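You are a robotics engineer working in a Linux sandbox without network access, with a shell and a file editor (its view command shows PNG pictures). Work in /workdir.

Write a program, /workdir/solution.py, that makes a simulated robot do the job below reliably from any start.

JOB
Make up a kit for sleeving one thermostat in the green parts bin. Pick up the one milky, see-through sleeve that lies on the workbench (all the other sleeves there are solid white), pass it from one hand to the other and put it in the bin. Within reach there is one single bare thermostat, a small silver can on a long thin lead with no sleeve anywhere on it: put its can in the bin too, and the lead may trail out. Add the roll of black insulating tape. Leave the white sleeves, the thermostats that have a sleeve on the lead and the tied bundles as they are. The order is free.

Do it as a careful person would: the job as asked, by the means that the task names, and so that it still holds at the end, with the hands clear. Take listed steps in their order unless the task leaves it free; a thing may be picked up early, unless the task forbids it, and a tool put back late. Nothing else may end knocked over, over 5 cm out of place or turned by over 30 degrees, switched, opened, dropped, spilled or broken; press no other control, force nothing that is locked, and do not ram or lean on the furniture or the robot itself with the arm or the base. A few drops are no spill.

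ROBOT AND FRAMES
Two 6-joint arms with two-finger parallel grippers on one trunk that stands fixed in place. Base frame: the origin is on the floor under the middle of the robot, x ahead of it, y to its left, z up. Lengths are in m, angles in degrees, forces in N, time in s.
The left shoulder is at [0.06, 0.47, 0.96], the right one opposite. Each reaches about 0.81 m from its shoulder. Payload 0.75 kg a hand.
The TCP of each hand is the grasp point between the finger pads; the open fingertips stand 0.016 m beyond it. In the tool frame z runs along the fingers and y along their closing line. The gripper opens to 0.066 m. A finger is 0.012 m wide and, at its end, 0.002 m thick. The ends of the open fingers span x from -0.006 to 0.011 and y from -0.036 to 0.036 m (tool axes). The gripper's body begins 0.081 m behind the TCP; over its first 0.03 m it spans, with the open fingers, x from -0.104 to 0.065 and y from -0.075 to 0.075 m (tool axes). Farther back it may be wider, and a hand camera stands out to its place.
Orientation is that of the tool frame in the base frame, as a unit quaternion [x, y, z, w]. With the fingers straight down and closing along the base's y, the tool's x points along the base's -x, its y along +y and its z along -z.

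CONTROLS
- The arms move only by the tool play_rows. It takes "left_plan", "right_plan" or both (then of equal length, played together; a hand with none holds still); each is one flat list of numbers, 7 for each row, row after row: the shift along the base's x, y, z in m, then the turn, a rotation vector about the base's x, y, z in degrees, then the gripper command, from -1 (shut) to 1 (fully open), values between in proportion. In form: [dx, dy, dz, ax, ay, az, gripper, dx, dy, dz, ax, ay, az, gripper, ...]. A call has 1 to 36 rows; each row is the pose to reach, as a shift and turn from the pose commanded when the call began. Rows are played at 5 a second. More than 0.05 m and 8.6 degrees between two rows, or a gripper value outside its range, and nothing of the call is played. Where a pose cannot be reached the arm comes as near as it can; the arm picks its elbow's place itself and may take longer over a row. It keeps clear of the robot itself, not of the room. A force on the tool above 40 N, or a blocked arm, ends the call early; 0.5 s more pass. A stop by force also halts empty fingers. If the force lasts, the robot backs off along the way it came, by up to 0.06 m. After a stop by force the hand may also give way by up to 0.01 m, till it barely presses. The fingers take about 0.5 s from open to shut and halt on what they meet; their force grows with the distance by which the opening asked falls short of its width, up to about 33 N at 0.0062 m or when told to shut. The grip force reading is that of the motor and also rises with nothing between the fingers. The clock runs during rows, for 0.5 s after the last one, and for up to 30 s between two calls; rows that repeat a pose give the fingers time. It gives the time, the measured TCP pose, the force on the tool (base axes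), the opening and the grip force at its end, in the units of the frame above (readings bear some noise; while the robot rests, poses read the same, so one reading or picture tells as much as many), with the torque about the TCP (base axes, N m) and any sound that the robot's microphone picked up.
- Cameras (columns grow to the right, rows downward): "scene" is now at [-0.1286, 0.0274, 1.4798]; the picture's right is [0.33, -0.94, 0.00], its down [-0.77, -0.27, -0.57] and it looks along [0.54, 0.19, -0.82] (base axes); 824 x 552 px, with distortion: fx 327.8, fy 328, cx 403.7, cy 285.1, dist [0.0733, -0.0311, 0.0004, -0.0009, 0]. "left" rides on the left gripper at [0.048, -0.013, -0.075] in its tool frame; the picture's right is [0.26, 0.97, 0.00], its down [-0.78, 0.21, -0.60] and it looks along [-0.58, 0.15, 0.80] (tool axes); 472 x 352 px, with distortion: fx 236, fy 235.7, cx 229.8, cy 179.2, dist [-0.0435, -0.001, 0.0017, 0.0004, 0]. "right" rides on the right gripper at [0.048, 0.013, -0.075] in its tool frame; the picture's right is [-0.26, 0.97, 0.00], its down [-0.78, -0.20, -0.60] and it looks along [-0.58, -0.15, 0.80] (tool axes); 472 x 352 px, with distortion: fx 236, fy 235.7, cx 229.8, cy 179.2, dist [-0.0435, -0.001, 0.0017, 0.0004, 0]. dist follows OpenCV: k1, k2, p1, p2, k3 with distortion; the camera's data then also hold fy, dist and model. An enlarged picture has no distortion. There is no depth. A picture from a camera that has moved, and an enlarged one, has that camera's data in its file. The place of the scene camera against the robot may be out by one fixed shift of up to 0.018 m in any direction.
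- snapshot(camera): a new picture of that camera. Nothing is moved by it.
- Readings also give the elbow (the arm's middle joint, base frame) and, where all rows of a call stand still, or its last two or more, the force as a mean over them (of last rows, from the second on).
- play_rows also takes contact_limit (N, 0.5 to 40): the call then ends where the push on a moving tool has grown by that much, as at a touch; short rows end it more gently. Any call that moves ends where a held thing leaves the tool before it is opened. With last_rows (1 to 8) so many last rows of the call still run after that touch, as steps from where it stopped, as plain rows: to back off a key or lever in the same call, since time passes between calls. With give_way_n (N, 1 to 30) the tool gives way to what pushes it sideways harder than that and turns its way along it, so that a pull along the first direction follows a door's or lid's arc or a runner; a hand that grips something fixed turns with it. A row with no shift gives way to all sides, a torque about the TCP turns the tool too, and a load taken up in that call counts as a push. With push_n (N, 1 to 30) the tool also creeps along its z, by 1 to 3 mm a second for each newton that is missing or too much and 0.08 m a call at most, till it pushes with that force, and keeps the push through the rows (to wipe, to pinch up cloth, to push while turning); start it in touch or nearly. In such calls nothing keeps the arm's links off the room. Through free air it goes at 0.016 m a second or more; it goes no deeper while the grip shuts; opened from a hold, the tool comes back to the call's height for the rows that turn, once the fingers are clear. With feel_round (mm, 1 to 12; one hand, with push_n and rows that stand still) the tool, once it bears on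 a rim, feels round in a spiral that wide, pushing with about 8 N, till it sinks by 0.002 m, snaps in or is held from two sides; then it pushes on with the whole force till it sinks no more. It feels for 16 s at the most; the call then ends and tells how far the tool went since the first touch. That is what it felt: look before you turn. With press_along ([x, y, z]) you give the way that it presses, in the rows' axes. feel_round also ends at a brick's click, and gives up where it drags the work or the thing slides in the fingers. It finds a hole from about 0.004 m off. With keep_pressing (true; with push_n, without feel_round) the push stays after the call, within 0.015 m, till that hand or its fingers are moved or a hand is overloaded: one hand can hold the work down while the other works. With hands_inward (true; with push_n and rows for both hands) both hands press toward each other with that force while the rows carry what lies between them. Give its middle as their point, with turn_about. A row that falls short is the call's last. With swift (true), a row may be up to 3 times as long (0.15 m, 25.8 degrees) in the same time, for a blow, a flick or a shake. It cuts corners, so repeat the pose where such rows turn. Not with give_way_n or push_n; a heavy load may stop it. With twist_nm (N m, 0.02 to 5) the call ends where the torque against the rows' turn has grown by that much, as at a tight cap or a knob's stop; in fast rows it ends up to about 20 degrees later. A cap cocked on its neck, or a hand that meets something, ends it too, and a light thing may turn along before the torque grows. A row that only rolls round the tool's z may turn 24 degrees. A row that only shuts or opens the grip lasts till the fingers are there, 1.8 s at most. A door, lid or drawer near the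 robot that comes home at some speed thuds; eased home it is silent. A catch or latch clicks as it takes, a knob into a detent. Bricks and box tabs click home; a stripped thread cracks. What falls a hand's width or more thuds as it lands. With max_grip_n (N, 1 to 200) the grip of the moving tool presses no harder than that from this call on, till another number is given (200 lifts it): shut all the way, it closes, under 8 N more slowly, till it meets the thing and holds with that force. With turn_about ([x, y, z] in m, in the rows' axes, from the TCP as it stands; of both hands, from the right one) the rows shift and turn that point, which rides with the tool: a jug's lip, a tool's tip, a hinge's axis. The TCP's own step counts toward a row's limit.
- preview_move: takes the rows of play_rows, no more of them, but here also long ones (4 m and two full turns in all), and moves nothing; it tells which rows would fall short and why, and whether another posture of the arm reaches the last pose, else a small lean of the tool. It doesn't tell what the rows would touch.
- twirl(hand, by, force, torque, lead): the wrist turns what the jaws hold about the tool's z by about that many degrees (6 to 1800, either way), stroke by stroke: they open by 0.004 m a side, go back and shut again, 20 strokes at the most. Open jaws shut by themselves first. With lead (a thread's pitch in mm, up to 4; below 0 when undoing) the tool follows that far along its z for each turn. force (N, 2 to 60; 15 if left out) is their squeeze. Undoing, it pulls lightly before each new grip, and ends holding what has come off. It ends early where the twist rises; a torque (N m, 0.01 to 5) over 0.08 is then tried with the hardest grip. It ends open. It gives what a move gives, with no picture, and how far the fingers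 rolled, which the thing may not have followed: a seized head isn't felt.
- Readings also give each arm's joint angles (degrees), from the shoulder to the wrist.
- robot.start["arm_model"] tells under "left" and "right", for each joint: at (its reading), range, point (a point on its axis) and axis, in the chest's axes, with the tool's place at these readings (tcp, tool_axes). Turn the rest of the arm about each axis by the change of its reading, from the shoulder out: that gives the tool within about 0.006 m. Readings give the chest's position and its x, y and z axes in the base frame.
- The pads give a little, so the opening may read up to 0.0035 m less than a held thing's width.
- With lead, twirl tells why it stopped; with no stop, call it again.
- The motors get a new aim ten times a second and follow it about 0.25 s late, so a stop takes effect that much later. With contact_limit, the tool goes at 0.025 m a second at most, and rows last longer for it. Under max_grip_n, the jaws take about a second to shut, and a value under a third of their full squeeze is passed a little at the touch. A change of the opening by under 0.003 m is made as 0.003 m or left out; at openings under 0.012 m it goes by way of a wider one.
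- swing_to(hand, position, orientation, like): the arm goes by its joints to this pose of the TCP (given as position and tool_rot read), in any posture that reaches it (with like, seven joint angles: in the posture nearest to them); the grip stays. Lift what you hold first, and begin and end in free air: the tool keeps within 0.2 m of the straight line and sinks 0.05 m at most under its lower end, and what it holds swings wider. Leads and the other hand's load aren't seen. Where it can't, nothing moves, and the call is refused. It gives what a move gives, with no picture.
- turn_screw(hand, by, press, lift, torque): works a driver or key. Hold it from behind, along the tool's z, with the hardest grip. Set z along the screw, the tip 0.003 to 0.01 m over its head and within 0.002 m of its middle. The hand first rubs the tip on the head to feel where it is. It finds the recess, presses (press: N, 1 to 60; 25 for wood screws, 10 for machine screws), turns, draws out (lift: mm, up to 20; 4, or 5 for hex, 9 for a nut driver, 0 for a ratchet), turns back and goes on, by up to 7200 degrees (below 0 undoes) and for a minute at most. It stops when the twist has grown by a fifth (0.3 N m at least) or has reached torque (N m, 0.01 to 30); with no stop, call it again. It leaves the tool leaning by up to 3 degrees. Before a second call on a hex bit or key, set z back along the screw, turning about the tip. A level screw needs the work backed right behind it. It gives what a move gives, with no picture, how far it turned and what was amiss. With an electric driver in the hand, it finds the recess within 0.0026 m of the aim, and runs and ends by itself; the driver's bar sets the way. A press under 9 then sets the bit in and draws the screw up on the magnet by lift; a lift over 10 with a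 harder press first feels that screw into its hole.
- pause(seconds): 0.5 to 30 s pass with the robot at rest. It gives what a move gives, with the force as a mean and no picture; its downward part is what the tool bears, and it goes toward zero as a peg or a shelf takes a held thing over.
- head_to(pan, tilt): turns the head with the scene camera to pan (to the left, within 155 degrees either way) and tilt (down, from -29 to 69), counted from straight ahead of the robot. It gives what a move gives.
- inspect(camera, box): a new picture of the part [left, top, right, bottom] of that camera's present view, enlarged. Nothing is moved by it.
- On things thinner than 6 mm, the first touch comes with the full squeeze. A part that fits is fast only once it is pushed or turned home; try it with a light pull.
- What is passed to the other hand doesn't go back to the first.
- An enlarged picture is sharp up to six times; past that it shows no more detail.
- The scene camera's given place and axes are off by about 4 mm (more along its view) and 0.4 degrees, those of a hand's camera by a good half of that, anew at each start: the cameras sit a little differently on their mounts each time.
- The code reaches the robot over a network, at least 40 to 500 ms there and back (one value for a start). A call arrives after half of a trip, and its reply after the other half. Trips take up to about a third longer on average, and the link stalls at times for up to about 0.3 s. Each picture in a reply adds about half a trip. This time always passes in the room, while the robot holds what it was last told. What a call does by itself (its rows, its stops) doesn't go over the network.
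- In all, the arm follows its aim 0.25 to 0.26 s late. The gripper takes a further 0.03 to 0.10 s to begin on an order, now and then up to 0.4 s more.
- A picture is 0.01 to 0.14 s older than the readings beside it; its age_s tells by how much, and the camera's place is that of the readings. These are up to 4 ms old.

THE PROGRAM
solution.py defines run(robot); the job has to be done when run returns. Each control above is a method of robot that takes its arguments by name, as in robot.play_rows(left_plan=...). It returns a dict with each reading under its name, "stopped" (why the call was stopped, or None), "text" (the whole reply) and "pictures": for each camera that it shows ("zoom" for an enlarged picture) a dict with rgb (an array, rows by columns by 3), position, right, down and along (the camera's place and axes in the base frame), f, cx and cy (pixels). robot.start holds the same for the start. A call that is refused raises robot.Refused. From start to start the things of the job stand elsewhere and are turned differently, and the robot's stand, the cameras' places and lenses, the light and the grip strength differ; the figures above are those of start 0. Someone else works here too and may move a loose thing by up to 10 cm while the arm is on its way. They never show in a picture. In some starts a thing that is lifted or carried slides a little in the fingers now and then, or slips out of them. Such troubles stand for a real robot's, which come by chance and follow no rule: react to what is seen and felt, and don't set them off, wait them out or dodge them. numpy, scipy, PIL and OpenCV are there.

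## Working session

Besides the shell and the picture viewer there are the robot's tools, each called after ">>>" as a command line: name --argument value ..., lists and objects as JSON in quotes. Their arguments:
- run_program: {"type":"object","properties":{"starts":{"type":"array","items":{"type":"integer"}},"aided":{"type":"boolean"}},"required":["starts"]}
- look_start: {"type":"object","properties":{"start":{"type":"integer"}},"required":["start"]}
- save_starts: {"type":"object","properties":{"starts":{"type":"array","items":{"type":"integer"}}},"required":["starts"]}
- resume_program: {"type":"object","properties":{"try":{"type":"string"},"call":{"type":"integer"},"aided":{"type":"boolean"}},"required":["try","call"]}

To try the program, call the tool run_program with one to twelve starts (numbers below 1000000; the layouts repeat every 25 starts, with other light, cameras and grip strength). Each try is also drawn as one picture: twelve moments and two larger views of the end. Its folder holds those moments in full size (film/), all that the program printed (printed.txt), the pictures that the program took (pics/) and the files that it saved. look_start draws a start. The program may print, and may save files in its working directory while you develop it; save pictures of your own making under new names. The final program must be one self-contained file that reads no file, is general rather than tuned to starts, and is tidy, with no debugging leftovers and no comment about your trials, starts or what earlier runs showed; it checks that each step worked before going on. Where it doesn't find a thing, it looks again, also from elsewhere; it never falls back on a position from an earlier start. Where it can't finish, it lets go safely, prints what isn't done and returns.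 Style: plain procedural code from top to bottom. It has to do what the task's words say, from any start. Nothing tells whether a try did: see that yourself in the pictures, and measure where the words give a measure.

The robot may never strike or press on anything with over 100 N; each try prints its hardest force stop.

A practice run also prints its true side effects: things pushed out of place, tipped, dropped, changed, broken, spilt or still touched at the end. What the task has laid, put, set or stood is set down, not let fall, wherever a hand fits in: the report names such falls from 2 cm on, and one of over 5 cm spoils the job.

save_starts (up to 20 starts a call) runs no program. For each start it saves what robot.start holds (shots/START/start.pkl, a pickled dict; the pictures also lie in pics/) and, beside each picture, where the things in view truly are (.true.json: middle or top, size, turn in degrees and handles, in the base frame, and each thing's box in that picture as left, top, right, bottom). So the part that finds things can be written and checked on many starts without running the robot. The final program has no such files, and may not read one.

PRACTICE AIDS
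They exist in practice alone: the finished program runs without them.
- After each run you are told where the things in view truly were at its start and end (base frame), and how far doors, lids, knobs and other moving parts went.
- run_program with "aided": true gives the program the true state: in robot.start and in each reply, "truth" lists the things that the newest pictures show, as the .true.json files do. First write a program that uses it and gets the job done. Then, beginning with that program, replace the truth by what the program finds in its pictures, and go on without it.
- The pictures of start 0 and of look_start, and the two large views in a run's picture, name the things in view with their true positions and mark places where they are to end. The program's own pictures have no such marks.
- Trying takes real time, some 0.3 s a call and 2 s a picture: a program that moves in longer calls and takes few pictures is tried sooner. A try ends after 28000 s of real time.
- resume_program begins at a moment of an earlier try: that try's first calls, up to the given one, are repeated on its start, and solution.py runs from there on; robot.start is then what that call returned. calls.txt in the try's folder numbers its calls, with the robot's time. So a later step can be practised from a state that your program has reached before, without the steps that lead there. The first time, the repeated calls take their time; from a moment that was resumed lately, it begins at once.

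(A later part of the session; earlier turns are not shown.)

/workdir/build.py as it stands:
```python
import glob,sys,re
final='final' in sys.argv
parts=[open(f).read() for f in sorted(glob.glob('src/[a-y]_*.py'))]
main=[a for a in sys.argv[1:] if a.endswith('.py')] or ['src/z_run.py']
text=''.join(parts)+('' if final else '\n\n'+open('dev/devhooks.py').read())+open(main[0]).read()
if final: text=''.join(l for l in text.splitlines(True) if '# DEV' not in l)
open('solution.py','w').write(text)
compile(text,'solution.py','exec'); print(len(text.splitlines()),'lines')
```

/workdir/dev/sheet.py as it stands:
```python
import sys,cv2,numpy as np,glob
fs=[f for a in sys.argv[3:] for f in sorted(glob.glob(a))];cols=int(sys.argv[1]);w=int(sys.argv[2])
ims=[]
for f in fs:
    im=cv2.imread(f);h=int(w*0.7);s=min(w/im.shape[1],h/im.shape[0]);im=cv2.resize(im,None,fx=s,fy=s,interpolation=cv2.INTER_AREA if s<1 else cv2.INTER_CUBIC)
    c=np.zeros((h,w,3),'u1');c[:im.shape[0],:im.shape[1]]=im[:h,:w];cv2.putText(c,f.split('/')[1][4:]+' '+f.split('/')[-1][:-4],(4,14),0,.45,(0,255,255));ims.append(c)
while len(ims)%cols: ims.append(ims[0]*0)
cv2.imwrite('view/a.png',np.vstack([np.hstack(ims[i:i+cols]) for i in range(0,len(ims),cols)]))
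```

>>> run_program --starts '[111,136,161,186]'

```text
start 111: the program ran to its end; ended at 417 s after 149 calls; force stops 0; side effects: none; picture: runs/042_start111/film.png
truly, at the start (base frame, m): milky sleeve middle [0.524, 0.04, 0.782], turned -90.0 degrees; green parts bin middle [0.58, -0.12, 0.842], turned -90.0 degrees; thermostat middle [0.617, 0.064, 0.789], turned -104.0 degrees; insulating tape middle [0.466, 0.048, 0.789], turned -96.0 degrees; lead wire middle [0.39, 0.203, 0.782]; half-fitted sleeve middle [0.382, 0.213, 0.782], turned 84.0 degrees; sleeved thermostat middle [0.438, 0.127, 0.789], turned -102.0 degrees; half-sleeved thermostat middle [0.402, -0.029, 0.789], turned 4.0 degrees; sleeved thermostat middle [0.472, 0.143, 0.789], turned -82.0 degrees; sleeved thermostat middle [0.463, 0.186, 0.789], turned -76.0 degrees; sleeved thermostat middle [0.451, 0.23, 0.789], turned -90.0 degrees; sleeved thermostat middle [0.489, 0.172, 0.789], turned -130.0 degrees; fitted sleeve middle [0.491, 0.125, 0.785], turned 5.0 degrees; fitted sleeve middle [0.517, 0.19, 0.785], turned 0.0 degrees; fitted sleeve middle [0.526, 0.153, 0.785], turned 12.0 degrees; fitted sleeve middle [0.504, 0.222, 0.785], turned -13.0 degrees
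truly, at the end (base frame, m): milky sleeve middle [0.569, -0.118, 0.786], turned 139.0 degrees; green parts bin middle [0.58, -0.12, 0.842], turned -90.0 degrees; thermostat middle [0.528, -0.119, 0.788], turned -131.0 degrees; insulating tape middle [0.58, -0.098, 0.796], turned -72.0 degrees; wide sleeve bundle middle [0.428, -0.428, 0.809], turned -90.0 degrees; sleeve middle [0.52, 0.383, 0.782], turned -44.0 degrees; half-fitted sleeve middle [0.382, 0.213, 0.782], turned 84.0 degrees; sleeve middle [0.523, 0.362, 0.782], turned 132.0 degrees; lead wire middle [0.39, 0.203, 0.782]; sleeve middle [0.547, 0.418, 0.782], turned 168.0 degrees; sleeved thermostat middle [0.451, 0.23, 0.789], turned -90.0 degrees; sleeve middle [0.547, 0.382, 0.784], turned -40.0 degrees; sleeve middle [0.56, 0.504, 0.782], turned -28.0 degrees
eeve 1 186 | tape 1 289 | stat 2 410 |

start 136: the program ran to its end; ended at 445 s after 155 calls; force stops 1, the hardest at 40 N; side effects: none; picture: runs/042_start136/film.png
truly, at the start (base frame, m): milky sleeve middle [0.524, 0.04, 0.782], turned -90.0 degrees; green parts bin middle [0.58, -0.12, 0.842], turned -90.0 degrees; thermostat middle [0.617, 0.064, 0.789], turned -104.0 degrees; insulating tape middle [0.466, 0.048, 0.789], turned -96.0 degrees; sleeved thermostat middle [0.438, 0.127, 0.789], turned -102.0 degrees; lead wire middle [0.39, 0.203, 0.782]; half-fitted sleeve middle [0.382, 0.213, 0.782], turned 84.0 degrees; half-sleeved thermostat middle [0.402, -0.029, 0.789], turned 4.0 degrees; sleeved thermostat middle [0.472, 0.143, 0.789], turned -82.0 degrees; sleeved thermostat middle [0.463, 0.186, 0.789], turned -76.0 degrees; sleeved thermostat middle [0.451, 0.23, 0.789], turned -90.0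 degrees; fitted sleeve middle [0.491, 0.125, 0.785], turned 5.0 degrees; sleeved thermostat middle [0.489, 0.172, 0.789], turned -130.0 degrees; fitted sleeve middle [0.526, 0.153, 0.785], turned 12.0 degrees; fitted sleeve middle [0.517, 0.19, 0.785], turned 0.0 degrees; fitted sleeve middle [0.537, 0.148, 0.788], turned -20.0 degrees
truly, at the end (base frame, m): milky sleeve middle [0.525, -0.13, 0.79], turned 107.0 degrees; green parts bin middle [0.58, -0.12, 0.842], turned -90.0 degrees; thermostat middle [0.526, -0.118, 0.8], turned -155.0 degrees; insulating tape middle [0.576, -0.096, 0.793], turned -100.0 degrees; wide sleeve bundle middle [0.428, -0.428, 0.809], turned -90.0 degrees; half-fitted sleeve middle [0.382, 0.213, 0.782], turned 84.0 degrees; sleeve middle [0.52, 0.383, 0.782], turned -44.0 degrees; sleeve middle [0.523, 0.362, 0.782], turned 132.0 degrees; lead wire middle [0.39, 0.203, 0.782]; sleeve middle [0.547, 0.418, 0.782], turned 168.0 degrees; sleeved thermostat middle [0.451, 0.23, 0.789], turned -90.0 degrees; sleeve middle [0.547, 0.382, 0.784], turned -40.0 degrees
eeve 1 194 | STOP in row 4 (right hand): the force on the tool passed it tape 1 304 | stat 2 435 |

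start 161: the program ran to its end; ended at 416 s after 156 calls; force stops 1, the hardest at 40 N; side effects: milky sleeve was let fall 3 cm into its place; picture: runs/042_start161/film.png
truly, at the start (base frame, m): milky sleeve middle [0.524, 0.04, 0.782], turned -90.0 degrees; green parts bin middle [0.58, -0.12, 0.842], turned -90.0 degrees; thermostat middle [0.617, 0.064, 0.789], turned -104.0 degrees; insulating tape middle [0.466, 0.048, 0.789], turned -96.0 degrees; half-fitted sleeve middle [0.382, 0.213, 0.782], turned 84.0 degrees; lead wire middle [0.39, 0.203, 0.782]; sleeved thermostat middle [0.438, 0.127, 0.789], turned -102.0 degrees; sleeved thermostat middle [0.463, 0.186, 0.789], turned -76.0 degrees; sleeved thermostat middle [0.451, 0.23, 0.789], turned -90.0 degrees; half-sleeved thermostat middle [0.402, -0.029, 0.789], turned 4.0 degrees; sleeved thermostat middle [0.472, 0.143, 0.789], turned -82.0 degrees; sleeved thermostat middle [0.489, 0.172, 0.789], turned -130.0 degrees; fitted sleeve middle [0.491, 0.125, 0.785], turned 5.0 degrees; fitted sleeve middle [0.504, 0.222, 0.785], turned -13.0 degrees; fitted sleeve middle [0.517, 0.19, 0.785], turned 0.0 degrees; fitted sleeve middle [0.526, 0.153, 0.785], turned 12.0 degrees
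truly, at the end (base frame, m): milky sleeve middle [0.552, -0.132, 0.79], turned 107.0 degrees; green parts bin middle [0.582, -0.124, 0.842], turned -89.0 degrees; thermostat middle [0.525, -0.132, 0.788], turned -111.0 degrees; insulating tape middle [0.6, -0.101, 0.793], turned -85.0 degrees; wide sleeve bundle middle [0.428, -0.428, 0.809], turned -90.0 degrees; sleeve middle [0.52, 0.383, 0.782], turned -44.0 degrees; half-fitted sleeve middle [0.382, 0.213, 0.782], turned 84.0 degrees; sleeve middle [0.523, 0.362, 0.782], turned 132.0 degrees; lead wire middle [0.39, 0.203, 0.782]; sleeve middle [0.547, 0.418, 0.782], turned 168.0 degrees; sleeved thermostat middle [0.451, 0.23, 0.789], turned -90.0 degrees; sleeve middle [0.547, 0.382, 0.784], turned -40.0 degrees; sleeve middle [0.56, 0.504, 0.782], turned -28.0 degrees
STOP in row 3 (right hand): the force on the tool passed it eeve 1 180 | tape 1 279 | stat 2 406 |

start 186: the program ran to its end; ended at 432 s after 149 calls; force stops 0; side effects: none; picture: runs/042_start186/film.png
truly, at the start (base frame, m): milky sleeve middle [0.524, 0.04, 0.782], turned -90.0 degrees; green parts bin middle [0.58, -0.12, 0.842], turned -90.0 degrees; thermostat middle [0.617, 0.064, 0.789], turned -104.0 degrees; insulating tape middle [0.466, 0.048, 0.789], turned -96.0 degrees; sleeved thermostat middle [0.438, 0.127, 0.789], turned -102.0 degrees; lead wire middle [0.39, 0.203, 0.782]; half-fitted sleeve middle [0.382, 0.213, 0.782], turned 84.0 degrees; half-sleeved thermostat middle [0.402, -0.029, 0.789], turned 4.0 degrees; sleeved thermostat middle [0.472, 0.143, 0.789], turned -82.0 degrees; sleeved thermostat middle [0.463, 0.186, 0.789], turned -76.0 degrees; sleeved thermostat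 middle [0.451, 0.23, 0.789], turned -90.0 degrees; fitted sleeve middle [0.491, 0.125, 0.785], turned 5.0 degrees; sleeved thermostat middle [0.489, 0.172, 0.789], turned -130.0 degrees; fitted sleeve middle [0.526, 0.153, 0.785], turned 12.0 degrees; fitted sleeve middle [0.517, 0.19, 0.785], turned 0.0 degrees; fitted sleeve middle [0.537, 0.148, 0.788], turned -20.0 degrees
truly, at the end (base frame, m): milky sleeve middle [0.55, -0.125, 0.79], turned 111.0 degrees; green parts bin middle [0.58, -0.12, 0.842], turned -90.0 degrees; thermostat middle [0.52, -0.117, 0.788], turned -101.0 degrees; insulating tape middle [0.586, -0.101, 0.793], turned -78.0 degrees; wide sleeve bundle middle [0.428, -0.428, 0.809], turned -90.0 degrees; sleeve middle [0.52, 0.383, 0.782], turned -44.0 degrees; half-fitted sleeve middle [0.382, 0.213, 0.782], turned 84.0 degrees; sleeve middle [0.523, 0.362, 0.782], turned 132.0 degrees; lead wire middle [0.39, 0.203, 0.782]; sleeve middle [0.547, 0.418, 0.782], turned 168.0 degrees; sleeved thermostat middle [0.451, 0.23, 0.789], turned -90.0 degrees; sleeve middle [0.547, 0.382, 0.784], turned -40.0 degrees; sleeve middle [0.56, 0.504, 0.782], turned -28.0 degrees
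eeve 1 194 | tape 1 298 | stat 2 425 |
```

```bash
cd /workdir && for s in 111 136 161 186; do echo == $s; grep "^placing\|^grasp\|^=====\|^area" runs/042_start$s/notes.txt | awk '/===== bare/{p=1} p' | cut -c1-110; done; awk '/===== tape/{exit} /===== milky/{p=1} p' runs/042_start161/notes.txt | grep -v "^travel\|-> look" | tail -22 | cut -c1-150; grep "^chart" runs/042_start161/notes.txt; F=""; for s in 111 136 161 186; do R=runs/042_start$s; F="$F $(ls $R/look*_in_bin.jpg | tail -1) $(ls $R/look*_out.jpg | tail -1)"; done; python3 dev/sheet.py 4 400 $F $(ls runs/042_start161/look*_in_bin.jpg | head -1) $(ls runs/042_start161/look*_out.jpg | head -1) $(ls runs/042_start186/look*_in_bin.jpg | head -1) $(ls runs/042_start186/look*_out.jpg | head -1)
```

```text
== 111
===== bare thermostat 0 288.9
grasp left 0 -32 0 0.007132 0 0
===== bare thermostat 1 338.1
grasp left 0 -12 0 0.002754 0 0
placing left 0.04833 [-57.1   7.2 125.2  57.  -27.  -25.4] low 15 mean 23 top 31
area 783 True
== 136
===== bare thermostat 0 303.7
grasp left 0 -32 0 0.007103 0 0
===== bare thermostat 1 357.7
grasp left 0 -20 0 0.00447 0 0
placing left 0.05581 [-54.8  -3.9 122.   55.  -32.5 -30.9] low 16 mean 24 top 32
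area 698 True
== 161
===== bare thermostat 0 278.6
grasp left 0 -32 0 0.007133 0 0
===== bare thermostat 1 329.2
grasp left 0 -12 0 0.002773 0 0
placing left 0.2542 [-58.7  36.8 104.6  68.  -16.6  -6.6] low -9 mean -1 top 7
placing left 0.05193 [-57.3   4.1 127.1  57.  -30.1 -27.4] low 14 mean 23 top 31
area 792 True
== 186
===== bare thermostat 0 298.1
grasp left 0 -32 0 0.007084 0 0
===== bare thermostat 1 349.3
grasp left 0 -12 0 0.002756 0 0
placing left 0.04872 [-56.1   6.2 123.8  55.8 -27.1 -25.9] low 16 mean 24 top 32
area 733 True
move right 110.8 [1.2 0.7 6.7] [ 0.456 -0.797  0.309] 0.0399 False F 27
grip right 112.3 0 0.0042 33.1 None
grip left 113.8 0.04 0.0403 0.1 None
move left 116.4 [0.402 0.324 0.843] [-0.154 -0.374 -0.156] 0.0403 False F 20
move left 123.4 [-1.5 -0.9  0.2] [-0.     0.573 -0.229] 0.0403 False F 11
placing right 0.01427 [-49.6  24.9  45.3   1.9   6.  107.2] low -9 mean 20 top 41
move right 137.2 [-0.5  0.  -2.3] [-0.361  0.373  0.347] 0.0034 False F 28
look right True [-3.5  1.4  0.3] [0.173 0.554 0.247] [2.6 2.5 2.5] 0/5 175/178
move right 140 [-0.568  0.079 -0.861] [-0.331  0.016 -0.039] 0.0034 False F 34
look right True [-2.6 -0.2  0.3] [-0.07  -0.027 -0.055] [1.3 3.  2.9] 0/25 167/167
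move right 145.3 [0.085 0.426 0.259] [0.276 0.311 0.102] 0.0034 True F 35
grip right 146.7 0 0.0042 4.7 None
grip right 148.8 0.0154 0.0152 0.1 None
move right 155.8 [-1.1 -2.6 -8.7] [-0.769  0.827 -0.051] 0.0152 False F 18
grip right 157.8 0 0 24.3 None
grip right 159.3 0.024 0.0239 0.1 None
move right 165.3 [-1.7 -1.3  0.2] [ 1.  -0.5  0.1] 0.0239 False F 15
chart -> 18 [ 0.574 -0.114  0.78 ] 1.71 0.004847
grip right 169.6 0.066 0.0657 0.1 None
move right 180.5 [ 0.402  0.695 -0.283] [-0.376 -0.395 -0.398] 0.0657 False F 32
look right True [ 0.5 -1.8 -0.5] [ 0.007 -0.862 -0.18 ] [2.3 0.8 0.9] 239/383 211/215
area 445 True
chart -> 01 [ 0.572 -0.111  0.78 ] 0.2782 0.004846
chart -> 07 [ 0.572 -0.111  0.78 ] 0.2799 0.004846
chart -> 18 [ 0.574 -0.114  0.78 ] 1.71 0.004847
chart -> 28 [ 0.573 -0.114  0.78 ] 1.722 0.004847
chart -> 34 [ 0.573 -0.114  0.78 ] 1.738 0.004848
chart -> 42 [ 0.573 -0.114  0.78 ] 1.732 0.004848
```

View /workdir/view/a.png

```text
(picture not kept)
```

```bash
cd /workdir && python3 build.py final; awk 'length>120' solution.py; grep -n "note(\|keep_\|DEV\|open(\|SHOW" solution.py; diff dev/solution_035.py solution.py; python3 - <<'E'
import ast,re
s=open('/workdir/solution.py').read(); t=ast.parse(s)
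names=[n.name for n in t.body if isinstance(n,ast.FunctionDef)]+[x.id for n in t.body if isinstance(n,ast.Assign) for tg in n.targets for x in ast.walk(tg) if isinstance(x,ast.Name)]
print([n for n in names if len(re.findall(r'\b'+n+r'\b',s))<2])
E
```

```text
1668 lines
20,21c20,21
< # The lead is pinched this far from the can, where it has come down to the bench.
< LEAD_PINCH, LEAD_HEIGHT = 0.105, 0.002
---
> # The lead is pinched this far from the can, where it has come down to the bench; farther if it arches.
> LEAD_PINCH, ARCH_PINCH, LEAD_HEIGHT = 0.105, 0.125, 0.002
63c63
< PLACINGS = [(-0.1, 0.06), (-0.05, 0.05), (0.01, 0.14), (0, 68), (-35, 35)]
---
> PLACING_SPOTS, PLACING_HEIGHTS, PLACING_LEANS = [(-0.1, 0.06), (-0.05, 0.05)], (0.01, 0.14), [(0, 68), (-35, 35)]
637a638
>     It may stand on either edge, or lie on its face and be turned any way.
643c644
<     for size in (CAN_SIZE, CAN_SIZE[[0, 2, 1]]):
---
>     for size, most_swing in ((CAN_SIZE, 24), (CAN_SIZE[[0, 2, 1]], 24), (CAN_SIZE[::-1], 88)):
646c647
<         for spread, swings in ((leeway, np.arange(-24, 25, 8)), (0.002, np.arange(-6, 7, 2))):
---
>         for spread, swings in ((leeway, np.arange(-most_swing, most_swing + 1, 8)), (0.002, np.arange(-6, 7, 2))):
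743,744c744,747
<     """The floor's cells that are covered by something new, less green than the floor nearby and so broad."""
<     beyond = np.maximum(after[0] - cv2.dilate(before[0], disc(7)), cv2.erode(before[0], disc(7)) - after[0])
---
>     """The floor's cells that are covered by something new, less green than the floor nearby and so broad.
> 
>     The two pictures may lie some millimetres apart, so of several shifts the one that leaves least counts.
>     """
746,748c749,756
<     dull = cv2.morphologyEx(greenness, cv2.MORPH_BLACKHAT, disc(51)) > 0.15
<     changed, size = (beyond.max(2) > 0.15) & dull & before[1] & after[1], round(breadth / CELL)
<     return solid_parts(changed, size, size)
---
>     dull = after[1] & (cv2.morphologyEx(greenness, cv2.MORPH_BLACKHAT, disc(51)) > 0.15)
>     former, size = (cv2.dilate(before[0], disc(7)), cv2.erode(before[0], disc(7)), before[1]), round(breadth / CELL)
>     results = []
>     for *shift, _ in corners(range(-6, 7, 3), range(-6, 7, 3), [0]):
>         most, least, shows = (np.roll(part, shift, (0, 1)) for part in former)
>         changed = np.maximum(after[0] - most, least - after[0]).max(2) > 0.15
>         results.append(solid_parts(changed & dull & shows, size, size))
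>     return min(results, key=np.sum)
932c940
<     off toward a given point; its middle alone is given.
---
>     off toward a given point; the places that its middle may take are given.
936a945,949
> def lift_for(load):
>     """How far the hand has to rise for a load to come clear of the bench."""
>     return np.linalg.norm(load["points"][0]) + 0.03 if load["dangles"] else 0.05
> 
> 
943,944c956,957
<     middle = place + 0.96 * np.linalg.norm(load["points"]) * unit(unit(points - place) - CAN_DROOP * UP)
<     return middle + corners(*np.outer(CAN_SWING, [-1, 1]))
---
>     middles = place + 0.96 * np.linalg.norm(load["points"][0]) * unit(unit(points - place) - CAN_DROOP * UP)
>     return np.concatenate([middles + corner for corner in corners(*np.outer(CAN_SWING, [-1, 1]))], -2)
1088,1091c1101,1105
<     The hand's body is wider than the bin, so this is a search. It spares turning from these
<     joint angles. A load that pivots or dangles is taken a little lower than the floor. A lead's
<     tail has to leave between the fingertips, or it would stay hooked round one of them; for other
<     loads the fingers' lean is bounded, for the same reason.
---
>     The hand's body is wider than the bin, so this is a search; where that ends at a faulty pose,
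>     it is repeated higher up. It spares turning from these joint angles. A load that pivots or
>     dangles is taken a little lower than the floor. A lead's tail has to leave between the
>     fingertips, or it would stay hooked round one of them; for other loads the fingers' lean is
>     bounded, for the same reason.
1124a1139
>             drawback += 0.5 * short_of(0.02, heights.min(-1))
1130,1131c1145,1151
<     values, least = search(cost, PLACINGS)
<     return (pose_of(values), least) if least < FEASIBLE else None
---
>     lowest, highest = PLACING_HEIGHTS
>     while lowest < highest:
>         values, least = search(cost, [*PLACING_SPOTS, (lowest, highest), *PLACING_LEANS])
>         if least < FEASIBLE:
>             return pose_of(values), least
>         lowest = values[2] + 0.02
>     return None
1185a1206,1214
> def lead_course(thermostat):
>     """How far from the can to pinch the lead, and level axes along it. From a can on its face it rises in an arch."""
>     _, axes, size, lead = thermostat
>     if size[2] > CAN_SIZE[0]:
>         return LEAD_PINCH, axes
>     heading = unit(lead[:200][-1] - lead[0])
>     return ARCH_PINCH, np.column_stack([heading, np.cross(UP, heading), UP])
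> 
> 
1188c1217
<     middle, axes = thermostat[:2]
---
>     middle, (hang, axes) = thermostat[0], lead_course(thermostat)
1190c1219
<     patch = np.array(corners(np.arange(-0.025, LEAD_PINCH + 0.025, 0.005), np.arange(-0.035, 0.036, 0.005), [0]))
---
>     patch = np.array(corners(np.arange(-0.025, hang + 0.025, 0.005), np.arange(-0.035, 0.036, 0.005), [0]))
1194c1223
<     pinches, lengths = middle + shifts + LEAD_PINCH * axes[:, 0], np.linalg.norm(shifts, axis=1)
---
>     pinches, lengths = middle + shifts + hang * axes[:, 0], np.linalg.norm(shifts, axis=1)
1233c1262
<         travel(job, hand, raised(job, hand, job[hand]["rest"], LEAD_PINCH + 0.03))
---
>         travel(job, hand, raised(job, hand, job[hand]["rest"], lift_for(job[hand]["load"])))
1344a1374
>     rise = lift_for(job[hand]["load"])
1347c1377
<     climb(job, hand, [raised(job, hand, grasp, 0.05 if tail is None else LEAD_PINCH + 0.03)])
---
>     climb(job, hand, [raised(job, hand, grasp, rise)])
1515c1545,1546
<     far_enough = np.linalg.norm(line - middle, axis=1) > LEAD_PINCH
---
>     hang = lead_course(thermostat)[0]
>     far_enough = np.linalg.norm(line - middle, axis=1) > hang
1523,1525c1554,1557
<         straight, tail = pinch[None] - LEAD_PINCH * heading, pinch + 0.4 * heading + 0.2 * UP
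<         taken = take(job, "left", found[0], LEAD_OPENING, straight, lambda view: lead_shows(view, line, index),
<                      tail=tail)
---
>         # Once lifted, the lead may come straight or keep its bend.
>         middles = np.array([pinch - hang * heading, [*middle[:2], pinch[2]]])
>         taken = take(job, "left", found[0], LEAD_OPENING, middles, lambda view: lead_shows(view, line, index),
>                      tail=pinch + 0.4 * heading + 0.2 * UP)
[]
```

```bash
cd /workdir && wc -l solution.py && python3 -c "import ast;ast.parse(open('solution.py').read());print('ok')"; grep -n "open(\|DEV\|truth" solution.py | head; ls runs | tail -20
```

```text
1668 solution.py
ok
036_start76
036_start79
036_start80
036_start81
036_start82
036_start83
036_start84
036_start85
036_start86
036_start89
036_start92
037_start86
038_start86
039_start86
040_start86
041_start86
042_start111
042_start136
042_start161
042_start186
```

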